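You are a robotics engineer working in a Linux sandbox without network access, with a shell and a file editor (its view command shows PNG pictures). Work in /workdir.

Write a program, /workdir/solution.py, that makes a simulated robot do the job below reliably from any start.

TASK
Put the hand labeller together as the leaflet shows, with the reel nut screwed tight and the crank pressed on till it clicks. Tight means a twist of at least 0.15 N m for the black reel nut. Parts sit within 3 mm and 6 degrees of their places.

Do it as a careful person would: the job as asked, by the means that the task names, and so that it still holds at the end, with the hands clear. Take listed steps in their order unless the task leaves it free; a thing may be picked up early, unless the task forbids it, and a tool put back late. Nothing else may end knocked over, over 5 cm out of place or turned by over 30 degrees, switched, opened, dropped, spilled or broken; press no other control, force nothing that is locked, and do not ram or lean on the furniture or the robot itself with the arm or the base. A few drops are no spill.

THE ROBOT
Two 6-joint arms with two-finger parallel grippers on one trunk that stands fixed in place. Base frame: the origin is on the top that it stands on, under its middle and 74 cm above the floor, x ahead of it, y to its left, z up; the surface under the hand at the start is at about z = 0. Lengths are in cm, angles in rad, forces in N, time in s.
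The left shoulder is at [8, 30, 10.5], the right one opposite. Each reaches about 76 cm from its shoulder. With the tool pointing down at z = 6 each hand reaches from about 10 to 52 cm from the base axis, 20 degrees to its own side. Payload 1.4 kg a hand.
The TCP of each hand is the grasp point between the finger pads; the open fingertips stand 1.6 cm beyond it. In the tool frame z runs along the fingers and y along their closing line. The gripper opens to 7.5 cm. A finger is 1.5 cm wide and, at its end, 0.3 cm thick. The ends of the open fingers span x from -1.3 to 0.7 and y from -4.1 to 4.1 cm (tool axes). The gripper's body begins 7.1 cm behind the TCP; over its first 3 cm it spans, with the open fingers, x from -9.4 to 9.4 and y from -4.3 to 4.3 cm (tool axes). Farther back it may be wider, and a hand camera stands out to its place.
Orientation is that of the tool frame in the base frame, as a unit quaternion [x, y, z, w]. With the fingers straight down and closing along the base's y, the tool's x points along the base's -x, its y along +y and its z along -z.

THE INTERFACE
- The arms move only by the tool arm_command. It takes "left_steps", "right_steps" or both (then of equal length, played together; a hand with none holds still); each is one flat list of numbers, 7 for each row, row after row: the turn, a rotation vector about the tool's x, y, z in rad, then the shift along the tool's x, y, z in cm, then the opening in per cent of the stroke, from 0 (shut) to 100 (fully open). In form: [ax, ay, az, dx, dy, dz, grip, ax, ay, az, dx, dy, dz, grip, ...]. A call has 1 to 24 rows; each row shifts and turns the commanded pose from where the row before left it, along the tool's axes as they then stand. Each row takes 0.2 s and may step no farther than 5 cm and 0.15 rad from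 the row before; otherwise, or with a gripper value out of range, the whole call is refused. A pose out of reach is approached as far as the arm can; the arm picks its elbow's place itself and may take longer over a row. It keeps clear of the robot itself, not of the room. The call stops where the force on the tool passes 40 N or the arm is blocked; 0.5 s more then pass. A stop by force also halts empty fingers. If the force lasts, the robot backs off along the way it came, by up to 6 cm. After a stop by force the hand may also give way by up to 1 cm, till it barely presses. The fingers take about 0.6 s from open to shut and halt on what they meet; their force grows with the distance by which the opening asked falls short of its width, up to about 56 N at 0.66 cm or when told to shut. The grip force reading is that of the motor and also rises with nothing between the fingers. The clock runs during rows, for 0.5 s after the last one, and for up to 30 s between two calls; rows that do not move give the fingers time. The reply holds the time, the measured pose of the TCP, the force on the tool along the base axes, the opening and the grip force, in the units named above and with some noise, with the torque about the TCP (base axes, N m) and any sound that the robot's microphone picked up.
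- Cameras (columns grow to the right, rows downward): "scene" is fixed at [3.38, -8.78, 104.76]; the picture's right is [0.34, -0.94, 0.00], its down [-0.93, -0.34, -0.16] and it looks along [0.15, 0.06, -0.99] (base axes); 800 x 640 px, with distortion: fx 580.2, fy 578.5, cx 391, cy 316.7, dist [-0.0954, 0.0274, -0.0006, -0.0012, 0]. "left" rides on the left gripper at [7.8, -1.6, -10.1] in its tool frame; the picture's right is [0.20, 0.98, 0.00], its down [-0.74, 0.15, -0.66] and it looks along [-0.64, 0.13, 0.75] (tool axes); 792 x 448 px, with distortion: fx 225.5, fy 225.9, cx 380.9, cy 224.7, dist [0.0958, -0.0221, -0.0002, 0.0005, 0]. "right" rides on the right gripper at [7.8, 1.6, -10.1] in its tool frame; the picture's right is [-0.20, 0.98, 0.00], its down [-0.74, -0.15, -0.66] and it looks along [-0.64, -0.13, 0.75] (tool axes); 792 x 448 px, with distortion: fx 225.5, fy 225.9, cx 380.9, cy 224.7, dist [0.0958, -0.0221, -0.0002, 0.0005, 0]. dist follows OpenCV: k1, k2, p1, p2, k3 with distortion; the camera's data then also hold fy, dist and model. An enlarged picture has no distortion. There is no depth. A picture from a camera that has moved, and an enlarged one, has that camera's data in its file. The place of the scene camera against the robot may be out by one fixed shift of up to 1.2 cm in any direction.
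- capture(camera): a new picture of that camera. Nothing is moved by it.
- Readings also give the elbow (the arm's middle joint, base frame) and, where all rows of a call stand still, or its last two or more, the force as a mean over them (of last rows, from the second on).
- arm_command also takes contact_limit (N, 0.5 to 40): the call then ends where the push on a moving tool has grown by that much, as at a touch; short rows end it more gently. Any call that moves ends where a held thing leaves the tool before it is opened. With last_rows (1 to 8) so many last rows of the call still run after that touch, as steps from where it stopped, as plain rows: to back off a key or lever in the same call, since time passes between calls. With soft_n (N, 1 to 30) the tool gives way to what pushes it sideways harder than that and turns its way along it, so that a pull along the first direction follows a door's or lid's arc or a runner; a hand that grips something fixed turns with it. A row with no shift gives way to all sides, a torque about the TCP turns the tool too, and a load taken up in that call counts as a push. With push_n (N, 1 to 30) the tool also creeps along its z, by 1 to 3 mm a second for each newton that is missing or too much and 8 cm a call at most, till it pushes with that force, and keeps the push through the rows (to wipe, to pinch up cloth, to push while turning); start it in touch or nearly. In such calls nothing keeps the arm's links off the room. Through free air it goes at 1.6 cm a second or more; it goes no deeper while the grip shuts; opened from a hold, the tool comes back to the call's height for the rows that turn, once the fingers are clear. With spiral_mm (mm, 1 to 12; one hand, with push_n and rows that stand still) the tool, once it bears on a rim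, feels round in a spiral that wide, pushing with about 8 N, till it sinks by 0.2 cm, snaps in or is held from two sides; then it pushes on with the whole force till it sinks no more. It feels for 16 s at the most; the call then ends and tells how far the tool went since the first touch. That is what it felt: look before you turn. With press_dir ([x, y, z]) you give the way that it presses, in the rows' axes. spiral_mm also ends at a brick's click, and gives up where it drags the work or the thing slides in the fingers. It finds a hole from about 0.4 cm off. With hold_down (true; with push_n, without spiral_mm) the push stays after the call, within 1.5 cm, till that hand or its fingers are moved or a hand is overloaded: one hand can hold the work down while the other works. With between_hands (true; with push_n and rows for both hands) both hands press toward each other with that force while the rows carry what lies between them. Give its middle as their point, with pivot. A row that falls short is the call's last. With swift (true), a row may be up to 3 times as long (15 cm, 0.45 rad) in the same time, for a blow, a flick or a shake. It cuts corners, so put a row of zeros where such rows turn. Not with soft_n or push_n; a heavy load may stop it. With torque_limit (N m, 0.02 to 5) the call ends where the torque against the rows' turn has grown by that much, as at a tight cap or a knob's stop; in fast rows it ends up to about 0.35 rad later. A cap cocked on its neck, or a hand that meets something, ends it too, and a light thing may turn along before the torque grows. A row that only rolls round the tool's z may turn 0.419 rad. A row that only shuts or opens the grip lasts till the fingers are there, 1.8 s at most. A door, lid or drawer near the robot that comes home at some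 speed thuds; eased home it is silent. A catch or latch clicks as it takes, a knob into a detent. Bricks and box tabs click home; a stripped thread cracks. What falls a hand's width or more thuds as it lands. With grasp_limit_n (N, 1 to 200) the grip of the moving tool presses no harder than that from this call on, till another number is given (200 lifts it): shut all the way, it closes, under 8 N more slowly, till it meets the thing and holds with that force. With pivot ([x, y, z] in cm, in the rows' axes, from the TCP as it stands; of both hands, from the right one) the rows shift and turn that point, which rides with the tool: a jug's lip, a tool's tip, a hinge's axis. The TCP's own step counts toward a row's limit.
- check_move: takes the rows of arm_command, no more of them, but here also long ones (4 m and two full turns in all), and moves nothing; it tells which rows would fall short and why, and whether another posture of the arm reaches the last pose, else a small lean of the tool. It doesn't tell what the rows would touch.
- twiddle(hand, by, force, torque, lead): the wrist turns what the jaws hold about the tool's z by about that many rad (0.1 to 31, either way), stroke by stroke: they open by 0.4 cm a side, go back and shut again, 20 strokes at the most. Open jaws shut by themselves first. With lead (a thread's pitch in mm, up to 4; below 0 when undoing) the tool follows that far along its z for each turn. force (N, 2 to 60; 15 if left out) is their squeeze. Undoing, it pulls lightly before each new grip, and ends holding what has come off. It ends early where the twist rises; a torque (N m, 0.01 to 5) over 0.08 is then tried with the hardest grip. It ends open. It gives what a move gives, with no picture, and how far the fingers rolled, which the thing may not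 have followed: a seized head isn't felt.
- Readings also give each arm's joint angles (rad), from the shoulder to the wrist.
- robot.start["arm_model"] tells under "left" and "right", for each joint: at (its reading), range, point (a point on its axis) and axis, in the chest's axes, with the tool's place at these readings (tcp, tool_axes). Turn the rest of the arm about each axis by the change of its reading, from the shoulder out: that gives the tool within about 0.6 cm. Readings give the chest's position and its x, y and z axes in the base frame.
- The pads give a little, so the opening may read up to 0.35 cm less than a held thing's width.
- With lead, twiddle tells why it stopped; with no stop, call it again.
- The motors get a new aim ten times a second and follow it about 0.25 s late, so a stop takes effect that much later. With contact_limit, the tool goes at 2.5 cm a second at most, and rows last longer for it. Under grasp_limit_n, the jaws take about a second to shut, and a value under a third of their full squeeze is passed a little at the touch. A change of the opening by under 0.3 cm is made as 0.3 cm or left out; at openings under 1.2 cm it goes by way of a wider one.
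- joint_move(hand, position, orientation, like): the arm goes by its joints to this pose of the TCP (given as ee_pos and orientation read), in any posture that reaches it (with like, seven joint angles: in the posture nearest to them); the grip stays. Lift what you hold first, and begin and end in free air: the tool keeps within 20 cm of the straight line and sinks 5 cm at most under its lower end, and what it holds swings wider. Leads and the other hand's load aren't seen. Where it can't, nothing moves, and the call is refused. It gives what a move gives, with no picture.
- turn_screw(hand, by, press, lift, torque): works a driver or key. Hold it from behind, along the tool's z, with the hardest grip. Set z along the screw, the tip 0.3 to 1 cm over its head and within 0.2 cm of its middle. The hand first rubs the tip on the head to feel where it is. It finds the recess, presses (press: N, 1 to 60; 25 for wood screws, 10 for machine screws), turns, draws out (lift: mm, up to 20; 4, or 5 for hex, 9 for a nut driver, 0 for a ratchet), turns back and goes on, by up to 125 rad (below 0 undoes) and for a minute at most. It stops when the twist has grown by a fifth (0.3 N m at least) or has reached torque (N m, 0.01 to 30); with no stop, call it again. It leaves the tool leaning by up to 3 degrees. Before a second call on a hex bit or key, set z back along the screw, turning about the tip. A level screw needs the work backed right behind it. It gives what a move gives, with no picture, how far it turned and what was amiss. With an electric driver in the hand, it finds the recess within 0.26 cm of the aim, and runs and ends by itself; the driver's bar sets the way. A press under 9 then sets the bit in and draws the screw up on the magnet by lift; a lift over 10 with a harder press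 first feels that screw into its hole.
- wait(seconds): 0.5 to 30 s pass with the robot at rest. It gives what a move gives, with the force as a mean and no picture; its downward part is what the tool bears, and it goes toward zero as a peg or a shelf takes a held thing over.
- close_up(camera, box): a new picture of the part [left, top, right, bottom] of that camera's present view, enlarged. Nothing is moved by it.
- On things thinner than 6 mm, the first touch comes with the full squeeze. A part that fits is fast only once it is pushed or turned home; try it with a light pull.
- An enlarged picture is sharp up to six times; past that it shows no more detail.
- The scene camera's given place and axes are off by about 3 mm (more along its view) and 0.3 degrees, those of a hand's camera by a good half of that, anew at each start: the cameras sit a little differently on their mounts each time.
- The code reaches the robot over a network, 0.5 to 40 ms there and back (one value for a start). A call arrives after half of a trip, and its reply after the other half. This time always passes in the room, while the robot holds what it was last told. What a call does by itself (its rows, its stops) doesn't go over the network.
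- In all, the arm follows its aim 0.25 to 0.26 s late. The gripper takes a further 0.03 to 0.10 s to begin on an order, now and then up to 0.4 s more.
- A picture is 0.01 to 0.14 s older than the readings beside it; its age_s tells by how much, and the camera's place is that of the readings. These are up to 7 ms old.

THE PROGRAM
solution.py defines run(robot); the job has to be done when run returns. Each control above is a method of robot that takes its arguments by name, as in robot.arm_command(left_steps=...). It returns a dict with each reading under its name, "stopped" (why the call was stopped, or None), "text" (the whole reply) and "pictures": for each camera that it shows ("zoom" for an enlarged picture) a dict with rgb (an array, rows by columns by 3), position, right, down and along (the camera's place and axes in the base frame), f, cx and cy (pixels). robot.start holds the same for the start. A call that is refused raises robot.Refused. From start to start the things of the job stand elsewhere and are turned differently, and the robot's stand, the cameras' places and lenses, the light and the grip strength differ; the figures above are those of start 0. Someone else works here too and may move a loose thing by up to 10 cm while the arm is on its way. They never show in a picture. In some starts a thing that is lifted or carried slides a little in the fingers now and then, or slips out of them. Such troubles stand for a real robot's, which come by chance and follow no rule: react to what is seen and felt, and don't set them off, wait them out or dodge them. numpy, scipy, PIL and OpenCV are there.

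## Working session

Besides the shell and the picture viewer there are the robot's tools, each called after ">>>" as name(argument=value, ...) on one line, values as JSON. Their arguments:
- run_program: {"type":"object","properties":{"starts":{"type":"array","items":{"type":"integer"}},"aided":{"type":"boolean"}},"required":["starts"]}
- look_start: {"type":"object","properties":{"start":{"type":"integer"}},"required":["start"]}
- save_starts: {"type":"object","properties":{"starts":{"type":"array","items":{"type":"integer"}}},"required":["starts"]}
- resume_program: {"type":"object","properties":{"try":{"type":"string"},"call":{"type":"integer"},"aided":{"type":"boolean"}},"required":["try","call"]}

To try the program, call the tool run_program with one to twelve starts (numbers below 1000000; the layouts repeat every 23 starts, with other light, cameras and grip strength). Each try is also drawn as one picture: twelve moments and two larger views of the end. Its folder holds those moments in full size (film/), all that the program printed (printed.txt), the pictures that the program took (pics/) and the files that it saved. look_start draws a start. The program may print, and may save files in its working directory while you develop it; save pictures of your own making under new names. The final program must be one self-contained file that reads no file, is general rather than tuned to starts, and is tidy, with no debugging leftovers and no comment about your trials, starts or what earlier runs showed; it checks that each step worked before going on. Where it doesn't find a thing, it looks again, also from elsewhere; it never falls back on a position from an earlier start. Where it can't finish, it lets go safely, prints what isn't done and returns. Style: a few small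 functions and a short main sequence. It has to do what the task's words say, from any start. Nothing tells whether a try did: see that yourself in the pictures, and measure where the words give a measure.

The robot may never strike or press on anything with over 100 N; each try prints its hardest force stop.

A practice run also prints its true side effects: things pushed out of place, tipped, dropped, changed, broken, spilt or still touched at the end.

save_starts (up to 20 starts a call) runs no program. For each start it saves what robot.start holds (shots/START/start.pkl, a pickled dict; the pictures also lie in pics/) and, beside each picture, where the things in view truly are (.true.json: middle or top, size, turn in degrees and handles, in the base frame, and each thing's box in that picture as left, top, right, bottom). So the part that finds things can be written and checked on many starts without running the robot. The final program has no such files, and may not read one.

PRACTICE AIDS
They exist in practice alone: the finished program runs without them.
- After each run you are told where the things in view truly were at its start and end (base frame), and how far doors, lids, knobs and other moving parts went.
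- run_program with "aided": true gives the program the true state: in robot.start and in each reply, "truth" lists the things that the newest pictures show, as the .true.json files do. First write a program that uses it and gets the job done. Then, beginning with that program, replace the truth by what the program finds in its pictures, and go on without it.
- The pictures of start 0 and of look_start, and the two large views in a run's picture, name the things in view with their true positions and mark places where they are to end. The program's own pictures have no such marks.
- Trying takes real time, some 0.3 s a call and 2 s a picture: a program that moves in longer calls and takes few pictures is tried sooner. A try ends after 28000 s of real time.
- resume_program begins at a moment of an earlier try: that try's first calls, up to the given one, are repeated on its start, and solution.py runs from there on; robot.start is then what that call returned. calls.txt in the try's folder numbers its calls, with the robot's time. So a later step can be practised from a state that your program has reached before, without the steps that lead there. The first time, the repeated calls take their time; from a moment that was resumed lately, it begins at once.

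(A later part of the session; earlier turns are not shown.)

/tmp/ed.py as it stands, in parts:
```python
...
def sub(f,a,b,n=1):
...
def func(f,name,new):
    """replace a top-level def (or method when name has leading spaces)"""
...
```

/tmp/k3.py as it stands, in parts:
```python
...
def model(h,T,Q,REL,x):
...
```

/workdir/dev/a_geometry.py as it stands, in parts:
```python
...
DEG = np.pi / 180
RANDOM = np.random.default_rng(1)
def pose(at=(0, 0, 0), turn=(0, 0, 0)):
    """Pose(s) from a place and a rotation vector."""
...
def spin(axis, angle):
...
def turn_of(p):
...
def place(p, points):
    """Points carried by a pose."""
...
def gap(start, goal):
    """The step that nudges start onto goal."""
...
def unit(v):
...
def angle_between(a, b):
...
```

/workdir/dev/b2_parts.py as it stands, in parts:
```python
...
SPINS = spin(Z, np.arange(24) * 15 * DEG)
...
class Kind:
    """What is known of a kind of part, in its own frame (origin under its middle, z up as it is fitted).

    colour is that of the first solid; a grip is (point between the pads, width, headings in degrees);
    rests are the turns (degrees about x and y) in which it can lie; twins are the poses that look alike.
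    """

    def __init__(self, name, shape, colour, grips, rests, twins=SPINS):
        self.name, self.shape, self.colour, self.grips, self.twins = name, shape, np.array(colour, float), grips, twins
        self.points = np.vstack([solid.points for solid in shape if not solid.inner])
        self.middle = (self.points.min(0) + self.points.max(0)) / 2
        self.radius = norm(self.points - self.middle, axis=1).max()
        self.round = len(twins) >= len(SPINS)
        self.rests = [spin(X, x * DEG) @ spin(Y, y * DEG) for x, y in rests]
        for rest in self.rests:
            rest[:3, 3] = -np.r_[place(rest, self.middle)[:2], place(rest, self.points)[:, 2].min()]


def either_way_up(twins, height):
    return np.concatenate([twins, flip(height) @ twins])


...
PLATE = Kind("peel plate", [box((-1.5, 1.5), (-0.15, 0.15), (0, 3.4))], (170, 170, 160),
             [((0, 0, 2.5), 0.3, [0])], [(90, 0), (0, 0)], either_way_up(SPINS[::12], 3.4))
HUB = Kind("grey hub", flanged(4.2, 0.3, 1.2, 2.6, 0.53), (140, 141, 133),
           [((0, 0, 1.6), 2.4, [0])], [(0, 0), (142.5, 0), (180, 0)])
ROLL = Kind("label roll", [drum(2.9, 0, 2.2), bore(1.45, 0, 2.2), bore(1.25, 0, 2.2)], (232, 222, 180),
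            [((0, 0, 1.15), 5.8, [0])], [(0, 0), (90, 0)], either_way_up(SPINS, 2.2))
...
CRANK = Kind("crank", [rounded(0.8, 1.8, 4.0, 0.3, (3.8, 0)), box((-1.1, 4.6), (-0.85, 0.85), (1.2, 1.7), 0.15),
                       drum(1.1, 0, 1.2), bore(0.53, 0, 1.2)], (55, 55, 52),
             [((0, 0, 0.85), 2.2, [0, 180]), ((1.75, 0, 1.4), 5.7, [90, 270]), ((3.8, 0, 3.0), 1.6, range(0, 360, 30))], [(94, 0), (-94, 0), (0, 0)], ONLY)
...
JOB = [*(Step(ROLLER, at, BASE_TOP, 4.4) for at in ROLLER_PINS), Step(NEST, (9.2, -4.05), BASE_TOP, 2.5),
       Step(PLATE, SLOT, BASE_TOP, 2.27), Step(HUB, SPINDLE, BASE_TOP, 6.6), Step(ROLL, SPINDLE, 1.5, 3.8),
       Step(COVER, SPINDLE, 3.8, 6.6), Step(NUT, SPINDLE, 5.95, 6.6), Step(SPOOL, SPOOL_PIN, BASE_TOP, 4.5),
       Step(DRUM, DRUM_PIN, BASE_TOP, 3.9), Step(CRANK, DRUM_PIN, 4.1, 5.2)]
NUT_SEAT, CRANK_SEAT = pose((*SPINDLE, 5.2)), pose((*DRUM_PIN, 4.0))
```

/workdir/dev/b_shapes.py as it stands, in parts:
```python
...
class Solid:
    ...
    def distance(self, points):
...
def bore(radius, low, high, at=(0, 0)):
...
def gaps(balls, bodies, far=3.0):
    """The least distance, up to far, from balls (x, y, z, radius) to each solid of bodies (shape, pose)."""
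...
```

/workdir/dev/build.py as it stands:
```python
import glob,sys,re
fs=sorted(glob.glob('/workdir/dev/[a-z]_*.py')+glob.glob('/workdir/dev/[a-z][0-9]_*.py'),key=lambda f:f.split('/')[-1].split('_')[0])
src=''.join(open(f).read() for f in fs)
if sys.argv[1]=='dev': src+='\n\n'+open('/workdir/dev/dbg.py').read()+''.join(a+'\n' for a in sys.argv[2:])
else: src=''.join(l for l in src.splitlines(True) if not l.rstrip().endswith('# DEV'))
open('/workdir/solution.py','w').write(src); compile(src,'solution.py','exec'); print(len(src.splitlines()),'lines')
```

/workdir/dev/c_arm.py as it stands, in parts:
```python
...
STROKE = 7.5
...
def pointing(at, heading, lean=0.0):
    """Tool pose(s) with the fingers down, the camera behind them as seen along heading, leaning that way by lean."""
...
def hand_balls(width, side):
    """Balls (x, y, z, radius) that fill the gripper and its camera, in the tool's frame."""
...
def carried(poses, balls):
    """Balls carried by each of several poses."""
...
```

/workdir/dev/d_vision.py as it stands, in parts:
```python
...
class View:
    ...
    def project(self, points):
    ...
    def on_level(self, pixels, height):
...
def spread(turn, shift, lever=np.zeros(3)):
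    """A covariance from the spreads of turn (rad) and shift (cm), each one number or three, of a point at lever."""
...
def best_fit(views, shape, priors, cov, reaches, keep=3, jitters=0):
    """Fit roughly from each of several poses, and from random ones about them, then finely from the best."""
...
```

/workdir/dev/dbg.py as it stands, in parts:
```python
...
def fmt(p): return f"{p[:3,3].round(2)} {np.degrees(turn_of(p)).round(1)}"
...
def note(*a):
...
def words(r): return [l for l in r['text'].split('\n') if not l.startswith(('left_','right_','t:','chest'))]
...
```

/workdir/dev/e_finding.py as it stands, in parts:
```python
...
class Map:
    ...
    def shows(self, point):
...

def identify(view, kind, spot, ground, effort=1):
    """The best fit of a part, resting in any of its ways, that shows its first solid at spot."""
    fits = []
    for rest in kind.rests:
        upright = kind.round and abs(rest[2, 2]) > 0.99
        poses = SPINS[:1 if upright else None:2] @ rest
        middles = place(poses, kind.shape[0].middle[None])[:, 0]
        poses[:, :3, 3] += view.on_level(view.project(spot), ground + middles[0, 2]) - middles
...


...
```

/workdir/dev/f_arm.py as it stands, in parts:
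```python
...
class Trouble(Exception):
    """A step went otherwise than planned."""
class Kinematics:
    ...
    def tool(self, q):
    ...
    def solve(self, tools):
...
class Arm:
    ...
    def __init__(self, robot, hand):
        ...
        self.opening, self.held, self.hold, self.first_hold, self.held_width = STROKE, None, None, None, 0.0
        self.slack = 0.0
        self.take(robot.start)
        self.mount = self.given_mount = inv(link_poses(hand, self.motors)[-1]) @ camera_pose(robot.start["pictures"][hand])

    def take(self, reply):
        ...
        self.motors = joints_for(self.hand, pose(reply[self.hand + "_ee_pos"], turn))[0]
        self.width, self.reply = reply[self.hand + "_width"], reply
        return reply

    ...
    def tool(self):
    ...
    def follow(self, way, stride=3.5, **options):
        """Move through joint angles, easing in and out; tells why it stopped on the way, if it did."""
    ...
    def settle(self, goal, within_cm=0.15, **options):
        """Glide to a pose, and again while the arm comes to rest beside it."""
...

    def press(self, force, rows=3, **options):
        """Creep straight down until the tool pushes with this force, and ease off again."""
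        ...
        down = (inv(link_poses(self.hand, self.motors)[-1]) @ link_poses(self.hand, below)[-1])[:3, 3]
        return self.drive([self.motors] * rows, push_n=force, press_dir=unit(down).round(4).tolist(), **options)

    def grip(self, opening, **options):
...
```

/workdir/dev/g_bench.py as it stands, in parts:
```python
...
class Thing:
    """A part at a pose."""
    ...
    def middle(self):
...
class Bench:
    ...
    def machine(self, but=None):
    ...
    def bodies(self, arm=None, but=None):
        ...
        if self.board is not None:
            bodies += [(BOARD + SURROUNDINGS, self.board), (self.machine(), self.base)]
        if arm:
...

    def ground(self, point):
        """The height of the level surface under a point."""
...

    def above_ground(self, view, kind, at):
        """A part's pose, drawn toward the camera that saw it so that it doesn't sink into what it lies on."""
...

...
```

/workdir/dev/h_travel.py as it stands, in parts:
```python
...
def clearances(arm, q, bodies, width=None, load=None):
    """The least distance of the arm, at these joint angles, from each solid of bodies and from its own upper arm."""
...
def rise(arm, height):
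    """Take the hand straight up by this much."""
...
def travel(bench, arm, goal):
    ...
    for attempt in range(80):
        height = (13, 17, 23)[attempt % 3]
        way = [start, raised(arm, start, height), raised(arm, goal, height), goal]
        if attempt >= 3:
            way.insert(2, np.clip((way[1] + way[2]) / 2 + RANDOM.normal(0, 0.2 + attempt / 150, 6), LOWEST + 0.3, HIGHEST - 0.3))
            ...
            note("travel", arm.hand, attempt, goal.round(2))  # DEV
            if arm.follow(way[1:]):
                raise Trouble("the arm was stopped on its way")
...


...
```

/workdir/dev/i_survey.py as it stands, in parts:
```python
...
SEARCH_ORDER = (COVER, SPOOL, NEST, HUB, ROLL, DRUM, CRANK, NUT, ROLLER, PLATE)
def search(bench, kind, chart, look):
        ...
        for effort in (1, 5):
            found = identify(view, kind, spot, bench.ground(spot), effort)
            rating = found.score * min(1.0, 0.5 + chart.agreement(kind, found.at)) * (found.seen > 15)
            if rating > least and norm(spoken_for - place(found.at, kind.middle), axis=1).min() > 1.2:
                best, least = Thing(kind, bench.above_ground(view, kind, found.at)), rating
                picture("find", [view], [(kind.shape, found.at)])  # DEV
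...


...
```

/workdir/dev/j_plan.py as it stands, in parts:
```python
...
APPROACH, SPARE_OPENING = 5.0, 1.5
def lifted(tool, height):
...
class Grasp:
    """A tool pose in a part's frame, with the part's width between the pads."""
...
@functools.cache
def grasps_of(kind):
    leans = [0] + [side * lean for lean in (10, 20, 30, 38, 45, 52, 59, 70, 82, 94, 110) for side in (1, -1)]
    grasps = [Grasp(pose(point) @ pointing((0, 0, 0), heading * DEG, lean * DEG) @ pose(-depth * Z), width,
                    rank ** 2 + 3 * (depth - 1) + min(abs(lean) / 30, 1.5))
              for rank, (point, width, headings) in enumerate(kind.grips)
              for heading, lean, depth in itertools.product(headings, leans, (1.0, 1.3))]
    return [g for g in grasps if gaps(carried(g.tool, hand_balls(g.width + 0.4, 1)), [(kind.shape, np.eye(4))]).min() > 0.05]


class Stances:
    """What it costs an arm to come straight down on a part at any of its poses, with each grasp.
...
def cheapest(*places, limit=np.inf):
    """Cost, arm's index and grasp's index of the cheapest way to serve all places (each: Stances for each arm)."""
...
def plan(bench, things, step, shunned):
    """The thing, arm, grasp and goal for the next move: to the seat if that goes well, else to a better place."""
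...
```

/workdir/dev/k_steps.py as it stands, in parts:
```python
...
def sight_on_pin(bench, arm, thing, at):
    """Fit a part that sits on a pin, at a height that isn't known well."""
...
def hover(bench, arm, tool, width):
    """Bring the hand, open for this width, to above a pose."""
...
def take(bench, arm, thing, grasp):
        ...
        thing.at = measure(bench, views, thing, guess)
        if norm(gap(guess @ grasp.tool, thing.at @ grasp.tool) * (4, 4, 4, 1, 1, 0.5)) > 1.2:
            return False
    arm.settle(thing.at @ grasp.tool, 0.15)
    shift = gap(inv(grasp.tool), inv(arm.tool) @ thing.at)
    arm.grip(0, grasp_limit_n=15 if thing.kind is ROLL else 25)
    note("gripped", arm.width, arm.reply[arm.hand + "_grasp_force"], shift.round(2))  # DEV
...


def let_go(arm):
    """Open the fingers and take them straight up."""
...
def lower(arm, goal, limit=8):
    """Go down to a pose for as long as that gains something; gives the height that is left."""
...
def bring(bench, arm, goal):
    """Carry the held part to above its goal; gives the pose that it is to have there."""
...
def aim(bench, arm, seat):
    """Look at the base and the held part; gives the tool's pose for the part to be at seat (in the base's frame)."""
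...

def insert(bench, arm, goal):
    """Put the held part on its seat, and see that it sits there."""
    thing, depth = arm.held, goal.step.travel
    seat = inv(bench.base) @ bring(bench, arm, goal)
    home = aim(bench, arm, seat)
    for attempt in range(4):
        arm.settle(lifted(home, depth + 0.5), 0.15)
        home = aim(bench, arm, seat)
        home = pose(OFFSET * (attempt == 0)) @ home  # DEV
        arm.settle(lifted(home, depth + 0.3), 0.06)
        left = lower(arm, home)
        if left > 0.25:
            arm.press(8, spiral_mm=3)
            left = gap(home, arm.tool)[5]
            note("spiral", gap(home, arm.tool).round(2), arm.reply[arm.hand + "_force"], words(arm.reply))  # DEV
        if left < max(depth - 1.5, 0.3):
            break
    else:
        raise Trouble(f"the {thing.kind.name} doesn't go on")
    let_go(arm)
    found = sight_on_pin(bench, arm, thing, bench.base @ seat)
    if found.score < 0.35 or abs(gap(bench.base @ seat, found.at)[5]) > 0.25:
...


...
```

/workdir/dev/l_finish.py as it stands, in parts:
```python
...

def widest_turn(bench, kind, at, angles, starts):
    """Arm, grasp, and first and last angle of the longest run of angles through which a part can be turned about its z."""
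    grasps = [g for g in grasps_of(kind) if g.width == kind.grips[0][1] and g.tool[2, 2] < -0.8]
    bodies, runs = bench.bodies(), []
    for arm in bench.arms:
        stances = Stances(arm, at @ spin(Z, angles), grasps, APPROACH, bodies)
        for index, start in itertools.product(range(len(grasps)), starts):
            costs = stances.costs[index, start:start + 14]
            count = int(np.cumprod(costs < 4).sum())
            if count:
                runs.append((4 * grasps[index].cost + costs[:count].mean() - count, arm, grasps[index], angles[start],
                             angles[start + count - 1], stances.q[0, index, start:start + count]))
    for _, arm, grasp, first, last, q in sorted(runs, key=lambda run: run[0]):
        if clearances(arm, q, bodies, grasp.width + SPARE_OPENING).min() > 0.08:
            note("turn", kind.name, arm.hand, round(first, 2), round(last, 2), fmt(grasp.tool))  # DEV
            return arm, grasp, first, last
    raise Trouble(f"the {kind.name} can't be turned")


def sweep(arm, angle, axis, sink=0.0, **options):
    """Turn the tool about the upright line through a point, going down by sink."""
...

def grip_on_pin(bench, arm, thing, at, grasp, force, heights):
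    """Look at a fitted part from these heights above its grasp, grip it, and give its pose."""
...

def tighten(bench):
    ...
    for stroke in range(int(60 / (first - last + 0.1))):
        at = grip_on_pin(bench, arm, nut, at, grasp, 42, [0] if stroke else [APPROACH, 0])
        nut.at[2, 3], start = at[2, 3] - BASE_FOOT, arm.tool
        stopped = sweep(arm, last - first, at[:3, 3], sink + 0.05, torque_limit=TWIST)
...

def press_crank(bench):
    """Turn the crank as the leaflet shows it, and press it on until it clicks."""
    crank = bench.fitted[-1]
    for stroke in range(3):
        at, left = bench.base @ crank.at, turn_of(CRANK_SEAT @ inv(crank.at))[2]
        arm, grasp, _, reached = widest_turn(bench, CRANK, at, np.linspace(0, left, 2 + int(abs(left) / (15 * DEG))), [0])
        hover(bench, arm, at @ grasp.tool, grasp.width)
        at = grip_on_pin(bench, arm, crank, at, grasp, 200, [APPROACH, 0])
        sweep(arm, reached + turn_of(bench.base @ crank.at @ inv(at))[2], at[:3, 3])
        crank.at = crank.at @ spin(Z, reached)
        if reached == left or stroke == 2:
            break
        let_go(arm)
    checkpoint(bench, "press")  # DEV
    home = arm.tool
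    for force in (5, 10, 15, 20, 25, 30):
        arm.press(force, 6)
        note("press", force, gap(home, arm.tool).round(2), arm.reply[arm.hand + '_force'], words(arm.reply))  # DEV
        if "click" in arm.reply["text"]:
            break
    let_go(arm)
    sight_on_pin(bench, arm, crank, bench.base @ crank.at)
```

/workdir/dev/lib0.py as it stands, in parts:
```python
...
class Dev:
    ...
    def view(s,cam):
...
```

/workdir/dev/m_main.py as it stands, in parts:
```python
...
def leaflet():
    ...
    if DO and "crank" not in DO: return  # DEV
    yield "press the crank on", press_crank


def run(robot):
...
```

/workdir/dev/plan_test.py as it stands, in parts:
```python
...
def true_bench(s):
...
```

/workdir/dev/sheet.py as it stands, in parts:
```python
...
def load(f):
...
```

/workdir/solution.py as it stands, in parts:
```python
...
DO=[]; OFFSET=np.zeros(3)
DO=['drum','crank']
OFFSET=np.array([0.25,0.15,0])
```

View /workdir/pics/s.png

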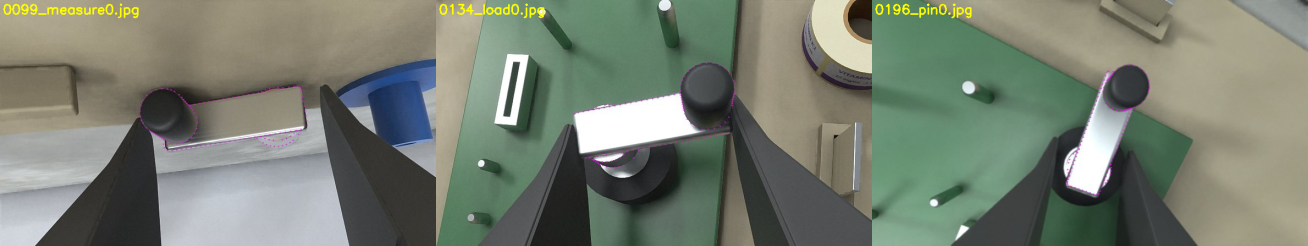

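```bash
cd /workdir/dev
cat > /tmp/e1.py <<'E'
exec(open('/workdir/dev/ed.py').read())
func('k_steps.py','insert','''
def insert(bench, arm, goal):
    """Put the held part on its seat, aiming anew and a little wider each time that it catches, and see that it sits."""
    thing, depth = arm.held, goal.step.travel
    seat = inv(bench.base) @ bring(bench, arm, goal)
    home = aim(bench, arm, seat)
    for attempt in range(9):
        arm.settle(lifted(home, depth + 0.5), 0.15)
        home = pose(0.025 * attempt * spin(Z, 2.4 * attempt)[:3, 0]) @ aim(bench, arm, seat)
        arm.settle(lifted(home, depth + 0.3), 0.06)
        if lower(arm, home) < max(depth - 1.5, 0.3):
            break
    else:
        raise Trouble(f"the {thing.kind.name} doesn't go on")
    let_go(arm)
    found = sight_on_pin(bench, arm, thing, bench.base @ seat)
    if found.score < 0.35 or abs(gap(bench.base @ seat, found.at)[5]) > 0.25:
        bench.loose += [Thing(thing.kind, found.at)] if found.score > 0.35 else []
        raise Trouble(f"the {thing.kind.name} doesn't sit on its place")
    bench.fitted.append(Thing(thing.kind, seat))
''')
sub('k_steps.py','15 if thing.kind is ROLL else 25','15 if grasp.width > 4 and thing.kind.round else 35')
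sub('k_steps.py','''    arm.settle(thing.at @ grasp.tool, 0.15)
    shift''','''    arm.settle(thing.at @ grasp.tool, 0.15)
    shift''')
sub('k_steps.py','''        if norm(gap(guess @ grasp.tool, thing.at @ grasp.tool) * (4, 4, 4, 1, 1, 0.5)) > 1.2:
            return False
''','''        room = clearances(arm, arm.model.solve(thing.at @ grasp.tool)[0], bench.bodies(but=thing)).min()
        if norm(gap(guess @ grasp.tool, thing.at @ grasp.tool) * (4, 4, 4, 1, 1, 0.5)) > 1.2 or room < -0.3:
            return False
''')
func('l_finish.py','widest_turn','''
def widest_turn(bench, kind, at, angles, starts):
    """Arm, grasp, and first and last angle of the longest run of angles through which a part can be turned about its z."""
    grasps = [grasp for grasp in grasps_of(kind) if grasp.tool[2, 2] < -0.8]
    bodies, runs = bench.bodies(but=bench.fitted[-1]), []
    for arm in bench.arms:
        stances = Stances(arm, at @ spin(Z, angles), grasps, APPROACH, bodies)
        for (index, grasp), start in itertools.product(enumerate(grasps), starts):
            costs = stances.costs[index, start:start + 14]
            count = int(np.cumprod(costs < 4).sum())
            if count:
                cost = 8 * angle_between(grasp.tool[:3, 2], -Z) + grasp.cost / 4 + costs[:count].mean() - count
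                runs.append((cost, arm, grasp, angles[start], angles[start + count - 1], stances.q[0, index, start:start + count]))
    for _, arm, grasp, first, last, q in sorted(runs, key=lambda run: run[0]):
        if first != last and clearances(arm, q, bodies, grasp.width + SPARE_OPENING).min() > 0.08:
            note("turn", kind.name, arm.hand, round(first, 2), round(last, 2), fmt(grasp.tool), grasp.width)  # DEV
            return arm, grasp, first, last
    raise Trouble(f"the {kind.name} can't be turned")
''')
func('l_finish.py','grip_on_pin','''
def close_in(bench, arm, at, grasp, heights):
    """Come down to a grasp on the part fitted last, looking at it from these heights above that; gives its pose."""
    thing = bench.fitted[-1]
    for height in heights:
        arm.settle(lifted(at @ grasp.tool, height), 0.3)
        found = sight_on_pin(bench, arm, thing, at)
        if found.score < 0.33:
            raise Trouble(f"the {thing.kind.name} isn't where it was")
        at = found.at @ spin(unit(np.cross(found.at[2, :3], Z)), -angle_between(found.at[2, :3], Z))
    arm.settle(at @ grasp.tool, 0.12)
    return at


def hold_fast(arm, grasp, force):
    arm.grip(0, grasp_limit_n=force)
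    if abs(arm.width - grasp.width) > 0.4:
        raise Trouble("the part isn't between the fingers as it should be")
''')
sub('l_finish.py','''        at = grip_on_pin(bench, arm, nut, at, grasp, 42, [0] if stroke else [APPROACH, 0])
''','''        at = close_in(bench, arm, at, grasp, [0] if stroke else [APPROACH, 0])
        hold_fast(arm, grasp, 42)
''')
func('l_finish.py','press_crank','''
def press_crank(bench):
    """Press on the crank, right over the shaft, with the shut fingertips until it clicks."""
    at = bench.base @ bench.fitted[-1].at
    pokes = [Grasp(pointing(2.3 * Z, heading, lean * DEG) @ pose((-0.5 * np.sign(lean), 0, -1.58)), 0, lean / 4 + RANDOM.uniform())
             for heading in np.arange(24) * 15 * DEG for lean in (0, 5, 10, 15, 20, 30)]
    cost, index, poke = cheapest([Stances(arm, at[None], pokes, APPROACH, bench.bodies()) for arm in bench.arms])
    if cost == np.inf:
        raise Trouble("the crank can't be pressed")
    arm, poke = bench.arms[index], pokes[poke]
    note("poke", arm.hand, round(cost, 1), fmt(poke.tool))  # DEV
    hover(bench, arm, at @ poke.tool, 0)
    close_in(bench, arm, at, poke, [APPROACH, 1])
    arm.grip(0)
    home = arm.tool  # DEV
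    for force in (10, 22, 30):
        arm.press(force)
        note("press", force, gap(home, arm.tool).round(2), arm.reply[arm.hand + '_force'], words(arm.reply)[1:])  # DEV
        if "snap" in arm.heard:
            break
    rise(arm, APPROACH)
    if "snap" not in arm.heard:
        raise Trouble("the crank doesn't click")
    bench.fitted[-1].at[2, 3] = CRANK_SEAT[2, 3]


def turn_crank(bench):
    """Turn the crank until it points as the leaflet shows."""
    crank = bench.fitted[-1]
    for _ in range(5):
        at, left = bench.base @ crank.at, turn_of(CRANK_SEAT @ inv(crank.at))[2]
        if abs(left) < 3 * DEG:
            return
        arm, grasp, _, reached = widest_turn(bench, CRANK, at, np.linspace(0, left, 2 + int(abs(left) / (15 * DEG))), [0])
        wanted = at @ spin(Z, reached)
        hover(bench, arm, at @ grasp.tool, grasp.width)
        at = close_in(bench, arm, at, grasp, [APPROACH, 0])
        hold_fast(arm, grasp, 15)
        sweep(arm, turn_of(wanted @ inv(at))[2], at[:3, 3])
        crank.at = crank.at @ spin(Z, reached)
        let_go(arm)
        found = sight_on_pin(bench, arm, crank, wanted)
        crank.at = crank.at @ spin(Z, turn_of(found.at @ inv(wanted))[2])
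    raise Trouble("the crank doesn't stay as it is turned")
''')
sub('m_main.py','''    yield "press the crank on", press_crank
''','''    yield "press the crank on", press_crank
    yield "turn the crank as the leaflet shows", turn_crank
''')
sub('f_arm.py','''        self.slack = 0.0
''','''        self.slack, self.heard = 0.0, ""
''')
sub('f_arm.py','''        self.width, self.reply = reply[self.hand + "_width"], reply
''','''        self.width = reply[self.hand + "_width"]
        self.heard += "".join(line for line in reply["text"].splitlines() if line.startswith("heard"))
        self.reply = reply  # DEV
''')
sub('l_finish.py','''    arm.grip(0)
    home''','''    arm.grip(0)
    arm.heard = ""
    home''')
sub('f_arm.py','def press(self, force, rows=3, **options):','def press(self, force):')
sub('f_arm.py','[self.motors] * rows, push_n=force, press_dir=unit(down).round(4).tolist(), **options)','[self.motors] * 6, push_n=force, press_dir=unit(down).round(4).tolist())')
sub('g_bench.py','(self.machine(), self.base)]','(self.machine(but), self.base)]')
# grips with their own costs
sub('b2_parts.py','''a grip is (point between the pads, width, headings in degrees);''','''a grip is (point between the pads, width, headings in degrees), the best first;''')
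sub('j_plan.py','rank ** 2 + 3','2.5 * rank + 3')
sub('b2_parts.py','''[((0, 0, 2.5), 0.3, [0])]''','''[((0, 0, 2.5), 0.3, [0]), ((0, 0, 2.5), 3.0, [90])]''')
sub('h_travel.py','height = (13, 17, 23)[attempt % 3]','height = (10, 13, 17, 23)[attempt % 4]')
sub('h_travel.py','if attempt >= 3:','if attempt >= 4:')
E
python3 /tmp/e1.py; cd /workdir; python3 dev/build.py dev; python3 - <<'E'
import pickle
s=pickle.load(open('/workdir/shots/0/start.pkl','rb')); print([k for k in s], repr(s.get('text'))[:200])
E
```

```text
1751 lines
['stopped', 'text', 't', 'left_ee_pos', 'left_orientation', 'left_force', 'left_wrist_torque', 'left_width', 'left_grasp_force', 'left_joint angles', 'left_elbow', 'right_ee_pos', 'right_orientation', 'right_force', 'right_wrist_torque', 'right_width', 'right_grasp_force', 'right_joint angles', 'right_elbow', 'chest position', 'chest axes', 'pictures', 'arm_model'] 't: 0.0\nleft_ee_pos: [39.94, 29.73, 11.68]\nleft_orientation: [-0.002, 1.0, -0.003, 0.005]\nleft_force: [-1.2, -0.2, -0.3]\nleft_wrist_torque: [-0.01, -0.05, -0.02]\nleft_width: 7.51\nleft_grasp_forc
```

```bash
cd /workdir/dev; cat > /tmp/e1.py <<'E'
exec(open('/workdir/dev/ed.py').read())
sub('h_travel.py','''            if arm.follow(way[1:]):''','''            maybe_drop(arm, way)  # DEV
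            if arm.follow(way[1:]):''')
open('/workdir/dev/dbg.py','a').write('''DROP=0; _dropped={}
def maybe_drop(arm,way):
    if not DROP or not arm.held or _dropped.get(arm.held.kind.name,0)>=DROP: return
    _dropped[arm.held.kind.name]=_dropped.get(arm.held.kind.name,0)+1
    s=np.random.default_rng().uniform(0.1,0.95); mid=way[1]+s*(way[-2]-way[1]); arm.follow([way[1],mid])
    name=arm.held.kind.name; note('DROP',name,arm.tool[:3,3].round(1)); arm.held=None; arm.opening=min(arm.width+2.5,STROKE)
    arm.follow([mid+0.15*(way[-2]-mid)+1e-3]); raise Trouble(f'dropped the {name}')
''')
sub('b2_parts.py','''        self.rests = [spin(X, x * DEG) @ spin(Y, y * DEG) for x, y in rests]
        for rest in self.rests:
            rest[:3, 3] = -np.r_[place(rest, self.middle)[:2], place(rest, self.points)[:, 2].min()]
''','''        self.rests = [self.resting(x, y) for x, y in rests]
        self.tumbles = [self.resting(x, y) for x in range(0, 181 if self.round else 360, 26)
                        for y in ([0] if self.round else range(-78, 79, 26)) if x % 52 == 0 or abs(y) < 60]
        grid = np.stack(np.meshgrid(*(np.arange(low + 0.1, high, 0.3) for low, high in
                                      zip(self.points.min(0), self.points.max(0)))), -1).reshape(-1, 3)
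        inside = [np.any([solid.distance(grid) < 0 for solid in shape if solid.inner == inner], 0) for inner in (False, True)]
        self.filling = grid[inside[0] & ~inside[1]]

    def resting(self, about_x, about_y):
        """The pose in which the part, turned by so many degrees, lies over the origin."""
        turn = spin(X, about_x * DEG) @ spin(Y, about_y * DEG)
        return pose(-np.r_[place(turn, self.middle)[:2], place(turn, self.points)[:, 2].min()]) @ turn
''')
sub('b2_parts.py','''bore(1.45, 0, 2.2), bore(1.25, 0, 2.2)]''','''bore(1.45, 0, 2.2), bore(1.25, 0, 2.2)]''')
func('g_bench.py','    above_ground','''
    def supported(self, view, kind, at):
        """A part's pose, moved along the line of sight to the lowest place where it doesn't sink into anything."""
        ray, bodies = view.camera[:3, 3] - at[:3, 3], self.bodies()
        for height in np.arange(-0.4, 8, 0.2) - place(at, kind.points)[:, 2].min():
            tried = pose(ray * height / ray[2]) @ at
            points = place(tried, kind.filling)
            if points[:, 2].min() > 0 and gaps(np.pad(points, ((0, 0), (0, 1))), bodies, 0.0).min() > -0.22:
                return pose(ray * 0.15 / ray[2]) @ tried
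        return at
''')
func('e_finding.py','identify','''
def identify(view, kind, spot, ground, rests, effort):
    """The best fit of a part, resting in any of these ways, that shows its first solid at spot."""
    fits = []
    for rest in rests:
        upright = kind.round and abs(rest[2, 2]) > 0.99
        poses = SPINS[:1 if upright else None:2] @ rest
        middles = place(poses, kind.shape[0].middle[None])[:, 0]
        poses[:, :3, 3] += view.on_level(view.project(spot), ground + middles[0, 2]) - middles
        off = 0.3 + 0.2 * kind.shape[0].radius
        cov = spread((0.18, 0.18, 0.3), (off, off, 0.4))
        fits.append(best_fit([view], kind.shape, poses, cov, (1.5 * off, 0.5, 0.25, 0.12), 4, effort * (12 if upright else 1)))
    return max(fits, key=lambda f: f.score + 0.07 * (f is fits[0]))
''')
sub('i_survey.py','identify(view, kind, spot, bench.ground(spot), effort)','identify(view, kind, spot, bench.ground(spot), kind.rests, effort)')
sub('i_survey.py','bench.above_ground(','bench.supported(')
E
python3 /tmp/e1.py; cd /workdir; cat > /tmp/a.py <<'E'
exec(open('/workdir/dev/plan_test.py').read().split("if __name__")[0])
print([(k.name,len(k.filling),len(k.tumbles)) for k in SEARCH_ORDER])
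print([(g.width,round(angle_between(g.tool[:3,2],-Z)/DEG),round(g.cost,1)) for g in grasps_of(PLATE) if g.width>1])
b=true_bench(1)
for t in b.loose:
    v=type('V',(),dict(camera=b.camera)); bl=b.loose; b.loose=[x for x in bl if x is not t]; t0=time.time(); a=b.supported(v,t.kind,t.at); print(t.kind.name,(a-t.at)[:3,3].round(2),round(time.time()-t0,2)); b.loose=bl
pl=[t for t in b.loose if t.kind is PLATE][0]
for x,y,h in ((40,-25,0),(30,15,1),(42,-3,2)):
    pl.at=pose((x,y,b.ground(np.array([x,y,0.]))),h*Z)@PLATE.rests[0]
    t0=time.time()
    try: plan(b,[pl],JOB[3],[])
    except Trouble as e: print(e)
    print(time.time()-t0)
E
python3 /tmp/a.py
```

```text
[('red cover', 766, 7), ('blue spool', 541, 7), ('orange nest', 630, 84), ('grey hub', 926, 7), ('label roll', 1519, 7), ('black drum', 1497, 7), ('crank', 507, 84), ('black nut', 208, 7), ('white roller', 234, 7), ('peel plate', 110, 84)]
[(3.0, 0, 2.5), (3.0, 0, 3.4), (3.0, 10, 2.8), (3.0, 10, 3.7), (3.0, 10, 2.8), (3.0, 10, 3.7), (3.0, 20, 3.2), (3.0, 20, 4.1), (3.0, 20, 3.2), (3.0, 20, 4.1), (3.0, 30, 3.5), (3.0, 30, 4.4), (3.0, 30, 3.5), (3.0, 30, 4.4), (3.0, 38, 3.8), (3.0, 38, 4.7), (3.0, 38, 3.8), (3.0, 38, 4.7), (3.0, 45, 4.0), (3.0, 45, 4.9), (3.0, 45, 4.0), (3.0, 45, 4.9), (3.0, 52, 4.0), (3.0, 52, 4.9), (3.0, 52, 4.0), (3.0, 52, 4.9), (3.0, 59, 4.0), (3.0, 59, 4.9), (3.0, 59, 4.0), (3.0, 59, 4.9), (3.0, 70, 4.0), (3.0, 70, 4.9), (3.0, 70, 4.0), (3.0, 70, 4.9), (3.0, 82, 4.0), (3.0, 82, 4.9), (3.0, 82, 4.0), (3.0, 82, 4.9), (3.0, 94, 4.0), (3.0, 94, 4.9), (3.0, 94, 4.0), (3.0, 94, 4.9), (3.0, 110, 4.0), (3.0, 110, 4.9), (3.0, 110, 4.0), (3.0, 110, 4.9)]
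grey hub [ 0.02  0.01 -0.05] 0.01
label roll [ 0.02 -0.   -0.05] 0.01
red cover [ 0.01  0.01 -0.05] 0.01
white roller [ 0.01 -0.01 -0.05] 0.0
white roller [-0.03  0.01  0.15] 0.0
peel plate [-0.36  0.19  0.75] 0.01
blue spool [ 0.02 -0.03 -0.05] 0.01
black drum [ 0.02 -0.02 -0.05] 0.01
orange nest [ 0.01 -0.02 -0.05] 0.01
black nut [ 0.03 -0.   -0.05] 0.0
crank [ 0.09 -0.12 -0.25] 0.01
[0 t0 r19] plan peel plate cost 105.3 right lean 94 grip 3.0 HALT [16.7  -3.    0.15] [ 69.3 -69.3 -69.3] tilt 4
19.054399728775024
[0 t0 r48] plan peel plate cost 104.4 left lean 94 grip 3.0 HALT [24.   10.3   0.95] [  0.  127.3 127.3] tilt 4
28.634084939956665
[0 t0 r70] plan peel plate cost 107.4 left lean 94 grip 3.0 HALT [24.   10.3   0.95] [  0.  127.3 127.3] tilt 4
21.92576551437378
```

```bash
cd /workdir/dev; cat > /tmp/e1.py <<'E'
exec(open('/workdir/dev/ed.py').read())
func('j_plan.py','grasps_of','''
def grasps_of(kind):
    leans = [0] + [side * lean for lean in (10, 20, 30, 38, 45, 52, 59, 70, 82, 94, 110) for side in (1, -1)]
    grasps = [Grasp(pose(point) @ pointing((0, 0, 0), heading * DEG, lean * DEG) @ pose(-depth * Z), width,
                    2.5 * rank + 3 * (depth - depths[0]) + min(abs(lean) / 30, 1.5))
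              for rank, (point, width, headings, depths) in enumerate(kind.grips)
              for heading, lean, depth in itertools.product(headings, leans, depths)]
    return [g for g in grasps if gaps(carried(g.tool, hand_balls(g.width + 0.4, 1)), [(kind.shape, np.eye(4))]).min() > 0.05]
''')
s=open('/workdir/dev/b2_parts.py').read()
import re
s=re.sub(r'\((\([-\d., ]+\)), ([\d.]+), (\[[\d, ]+\]|range\([\d, ]+\))\)',lambda m:f"grip({m[1]}, {m[2]}"+('' if m[3]=='[0]' else f", {m[3]}")+')',s)
s=s.replace('grip((0, 0, 2.5), 3.0, [90])','grip((0, 0, 2.7), 3.0, [90], (1.55, 1.85, 2.1))')
s=s.replace('''def either_way_up''','''def grip(point, width, headings=(0,), depths=(1.0, 1.3)):
    """A point to take between the pads, the width there, and the hand's headings (degrees) and distances from it."""
    return point, width, headings, depths


def either_way_up''')
s=s.replace('a grip is (point between the pads, width, headings in degrees), the best first;','the best of its grips comes first;')
open('/workdir/dev/b2_parts.py','w').write(s)
sub('k_steps.py','''    shift = gap(inv(grasp''','''    if np.ptp(place(thing.at, thing.kind.points)[:, 2]) < 0.6:
        arm.press(2)  # for so flat a thing the fingertips have to rest on the ground
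    shift = gap(inv(grasp''')
E
python3 /tmp/e1.py; grep -n "grip(" b2_parts.py | head -3; cd /workdir; sed -i '2,7d' /tmp/a.py; sed -i '1a b=true_bench(1); b.fitted=[Thing(s.kind,s.seat) for s in JOB[:3]]; b.loose=[t for t in b.loose if t.kind not in (ROLLER,NEST)]; pl=[t for t in b.loose if t.kind is PLATE][0]' /tmp/a.py; python3 /tmp/a.py
```

```text
67:def grip(point, width, headings=(0,), depths=(1.0, 1.3)):
77:              [grip((0, 0, 1.6), 1.8)], [(0, 0), (90, 0)], either_way_up(SPINS, 2.8))
81:            (212, 126, 58), [grip((0, -0.2, 0.95), 4.4, [90, 270])], [(0, 0), (90, 0), (-90, 0), (0, 90), (0, -90)],
[0 t0 r2] plan peel plate cost 8.3 right lean 59 grip 3.0 seat tilt 31
2.434164047241211
[0 t0 r6] plan peel plate cost 8.5 left lean 52 grip 3.0 seat tilt 38
3.3069164752960205
[0 t0 r29] plan peel plate cost 19.5 right lean 110 grip 3.0 HALT [10.8  10.8   0.15] [ 41.8 100.8 100.8] tilt 20
22.986186981201172
```

```bash
cd /workdir; python3 dev/build.py dev
```

```text
1779 lines
```

>>> run_program(starts=[0,2,3,5], aided=true)

```text
start 0: the program ran to its end; ended at 662 s after 493 calls; force stops 0; side effects: none; picture: runs/022_start0/film.png
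truly, at the start (base frame, cm): labeller base middle [28.6, 4.4, 4.3], turned -89.0 degrees; grey reel hub middle [28.6, 34.9, 2.1], turned 35.0 degrees; ampoule label roll middle [39.4, 22.7, 1.9], turned -20.0 degrees; red reel cover middle [11.9, 13.0, 1.1], turned 162.0 degrees; white guide roller middle [14.0, 31.3, 1.4], turned 13.0 degrees; white guide roller middle [16.1, -5.1, 2.2], turned 174.0 degrees; steel peel plate middle [41.7, -1.5, 2.5], turned -89.0 degrees; blue take-up spool middle [38.6, -21.1, 2.3], turned -54.0 degrees; black drive drum middle [39.3, -14.0, 2.8], turned -89.0 degrees; orange ampoule nest middle [9.0, -11.6, 0.8], turned 116.0 degrees; black reel nut middle [39.3, 3.4, 1.5], turned -45.0 degrees; crank middle [29.4, -30.2, 1.1], turned 23.0 degrees; labeller work board middle [30.6, 4.4, 1.0], turned -89.0 degrees; labeller leaflet middle [57.5, 3.0, 13.3], turned -90.0 degrees
truly, at the end (base frame, cm): labeller base middle [28.6, 4.4, 4.3], turned -89.0 degrees; grey reel hub middle [28.6, 34.9, 2.1], turned 35.0 degrees; ampoule label roll middle [39.4, 22.7, 1.9], turned -20.0 degrees; red reel cover middle [11.9, 13.0, 1.1], turned 162.0 degrees; white guide roller middle [14.0, 31.3, 1.4], turned 13.0 degrees; white guide roller middle [26.9, 4.0, 3.7], turned 143.0 degrees; steel peel plate middle [41.7, -1.5, 2.5], turned -89.0 degrees; blue take-up spool middle [38.6, -21.1, 2.3], turned -54.0 degrees; black drive drum middle [39.3, -14.0, 2.8], turned -89.0 degrees; orange ampoule nest middle [9.0, -11.6, 0.8], turned 116.0 degrees; black reel nut middle [39.3, 3.4, 1.5], turned -45.0 degrees; crank middle [29.4, -30.2, 1.1], turned 23.0 degrees
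Trouble: the white roller isn't where it was
Trouble: the white roller isn't where it was
Trouble: the white roller isn't where it was
Trouble: the white roller isn't where it was
Trouble: the white roller isn't where it was
Trouble: the white roller isn't where it was
Trouble: the arm doesn't get there
Trouble: the arm doesn't get there
Trouble: the arm doesn't get there
Trouble: the arm doesn't get there
Not done: fit the white roller; fit the orange nest; fit the peel plate; fit the grey hub; fit the label roll; fit the red cover; fit the black nut; screw the nut tight; fit the blue spool; fit the black drum; fit the crank; press the crank on; turn the crank as the leaflet shows

start 2: the program ran to its end; ended at 812 s after 598 calls; force stops 0; side effects: none; picture: runs/022_start2/film.png
truly, at the start (base frame, cm): labeller base middle [33.0, -2.0, 4.3], turned -90.0 degrees; grey reel hub middle [38.6, 25.9, 2.1], turned -172.0 degrees; ampoule label roll middle [47.0, -0.8, 1.9], turned -79.0 degrees; red reel cover middle [24.4, 20.2, 1.5], turned -164.0 degrees; white guide roller middle [20.1, 2.5, 2.2], turned -68.0 degrees; white guide roller middle [11.7, -15.9, 1.4], turned -165.0 degrees; steel peel plate middle [46.0, -8.0, 2.5], turned -90.0 degrees; blue take-up spool middle [48.6, -31.6, 2.3], turned 80.0 degrees; black drive drum middle [48.1, -16.5, 2.8], turned -91.0 degrees; orange ampoule nest middle [25.7, -23.6, 1.6], turned 125.0 degrees; black reel nut middle [49.8, 12.5, 1.5], turned 106.0 degrees; crank middle [40.5, -31.2, 1.8], turned -155.0 degrees; labeller work board middle [35.0, -2.0, 1.0], turned -90.0 degrees; labeller leaflet middle [62.5, -2.0, 13.3], turned -90.0 degrees
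truly, at the end (base frame, cm): labeller base middle [33.0, -2.0, 4.3], turned -90.0 degrees; grey reel hub middle [34.2, 5.8, 3.6], turned 143.0 degrees; ampoule label roll middle [34.3, 5.8, 3.7], turned -64.0 degrees; red reel cover middle [34.2, 5.8, 5.6], turned 171.0 degrees; white guide roller middle [31.2, -2.4, 3.7], turned -85.0 degrees; white guide roller middle [27.8, 1.6, 3.7], turned -120.0 degrees; steel peel plate middle [29.0, -5.6, 4.0], turned -90.0 degrees; blue take-up spool middle [37.2, -2.0, 3.8], turned 123.0 degrees; black drive drum middle [36.0, -8.8, 4.3], turned 0.0 degrees; orange ampoule nest middle [28.9, -11.2, 3.1], turned -90.0 degrees; black reel nut middle [34.2, 5.8, 6.9], turned -161.0 degrees; crank middle [36.0, -10.5, 7.1], turned -91.0 degrees

start 3: the program ran to its end; ended at 817 s after 598 calls; force stops 0; side effects: none; picture: runs/022_start3/film.png
truly, at the start (base frame, cm): labeller base middle [33.0, -2.0, 4.3], turned -90.0 degrees; grey reel hub middle [30.9, 28.1, 2.1], turned 110.0 degrees; ampoule label roll middle [45.8, 8.5, 1.9], turned -10.0 degrees; red reel cover middle [12.1, 15.1, 0.7], turned -124.0 degrees; white guide roller middle [22.0, 6.0, 2.2], turned -73.0 degrees; white guide roller middle [15.3, -12.3, 1.4], turned -51.0 degrees; steel peel plate middle [46.0, -8.0, 2.5], turned -90.0 degrees; blue take-up spool middle [32.4, -20.6, 2.3], turned -66.0 degrees; black drive drum middle [48.4, -23.6, 2.8], turned -68.0 degrees; orange ampoule nest middle [9.2, -14.0, 0.8], turned -17.0 degrees; black reel nut middle [32.5, 17.9, 1.5], turned -116.0 degrees; crank middle [31.4, -32.5, 1.8], turned -102.0 degrees; labeller work board middle [35.0, -2.0, 1.0], turned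 -90.0 degrees; labeller leaflet middle [61.9, 3.1, 13.3], turned -88.0 degrees
truly, at the end (base frame, cm): labeller base middle [33.0, -2.0, 4.3], turned -90.0 degrees; grey reel hub middle [34.2, 5.8, 3.6], turned 64.0 degrees; ampoule label roll middle [34.3, 5.9, 3.7], turned -38.0 degrees; red reel cover middle [34.2, 5.8, 5.6], turned -138.0 degrees; white guide roller middle [27.8, 1.6, 3.7], turned -72.0 degrees; white guide roller middle [31.2, -2.3, 3.7], turned -52.0 degrees; steel peel plate middle [29.0, -5.6, 4.0], turned -90.0 degrees; blue take-up spool middle [37.2, -1.9, 3.8], turned -35.0 degrees; black drive drum middle [36.0, -8.8, 4.3], turned 31.0 degrees; orange ampoule nest middle [29.0, -11.2, 3.1], turned -90.0 degrees; black reel nut middle [34.2, 5.8, 6.9], turned 72.0 degrees; crank middle [36.0, -10.5, 7.1], turned -90.0 degrees
Trouble: the crank doesn't go on

start 5: the program ran to its end; ended at 707 s after 525 calls; force stops 0; side effects: none; picture: runs/022_start5/film.png
truly, at the start (base frame, cm): labeller base middle [33.0, 8.0, 4.3], turned -90.0 degrees; grey reel hub middle [44.9, 38.4, 2.1], turned -105.0 degrees; ampoule label roll middle [34.5, 26.5, 1.9], turned -90.0 degrees; red reel cover middle [21.8, 30.5, 1.5], turned 27.0 degrees; white guide roller middle [28.4, 41.9, 1.4], turned 164.0 degrees; white guide roller middle [8.2, -10.8, 1.4], turned -139.0 degrees; steel peel plate middle [46.0, 2.0, 2.5], turned -90.0 degrees; blue take-up spool middle [36.7, -24.1, 2.3], turned 116.0 degrees; black drive drum middle [46.0, -9.0, 2.8], turned 158.0 degrees; orange ampoule nest middle [27.3, -20.7, 1.6], turned 108.0 degrees; black reel nut middle [46.8, 16.0, 1.5], turned -28.0 degrees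; crank middle [51.0, -19.7, 1.5], turned 46.0 degrees; labeller work board middle [35.0, 8.0, 1.0], turned -90.0 degrees; labeller leaflet middle [61.6, 8.5, 13.3], turned -89.0 degrees
truly, at the end (base frame, cm): labeller base middle [33.0, 8.0, 4.3], turned -90.0 degrees; grey reel hub middle [34.2, 15.8, 3.6], turned -150.0 degrees; ampoule label roll middle [34.2, 15.8, 3.7], turned -118.0 degrees; red reel cover middle [34.2, 15.8, 5.6], turned -54.0 degrees; white guide roller middle [31.2, 7.6, 3.7], turned 105.0 degrees; white guide roller middle [27.9, 11.6, 3.7], turned 146.0 degrees; steel peel plate middle [29.0, 4.4, 4.0], turned -90.0 degrees; blue take-up spool middle [37.2, 8.0, 3.8], turned 146.0 degrees; black drive drum middle [36.0, 1.2, 4.3], turned 172.0 degrees; orange ampoule nest middle [29.0, -1.2, 3.1], turned -90.0 degrees; black reel nut middle [34.2, 15.8, 6.9], turned -107.0 degrees; crank middle [51.1, -19.7, 1.5], turned 46.0 degrees
Trouble: the crank can't be taken where it lies
Trouble: the crank can't be taken where it lies
Trouble: the crank can't be taken where it lies
Trouble: the crank can't be taken where it lies
Trouble: the crank can't be taken where it lies
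Trouble: the crank can't be taken where it lies
Trouble: the crank can't be taken where it lies
Trouble: the crank can't be taken where it lies
Trouble: the crank can't be taken where it lies
Trouble: the crank can't be taken where it lies
Not done: fit the crank; press the crank on; turn the crank as the leaflet shows
```

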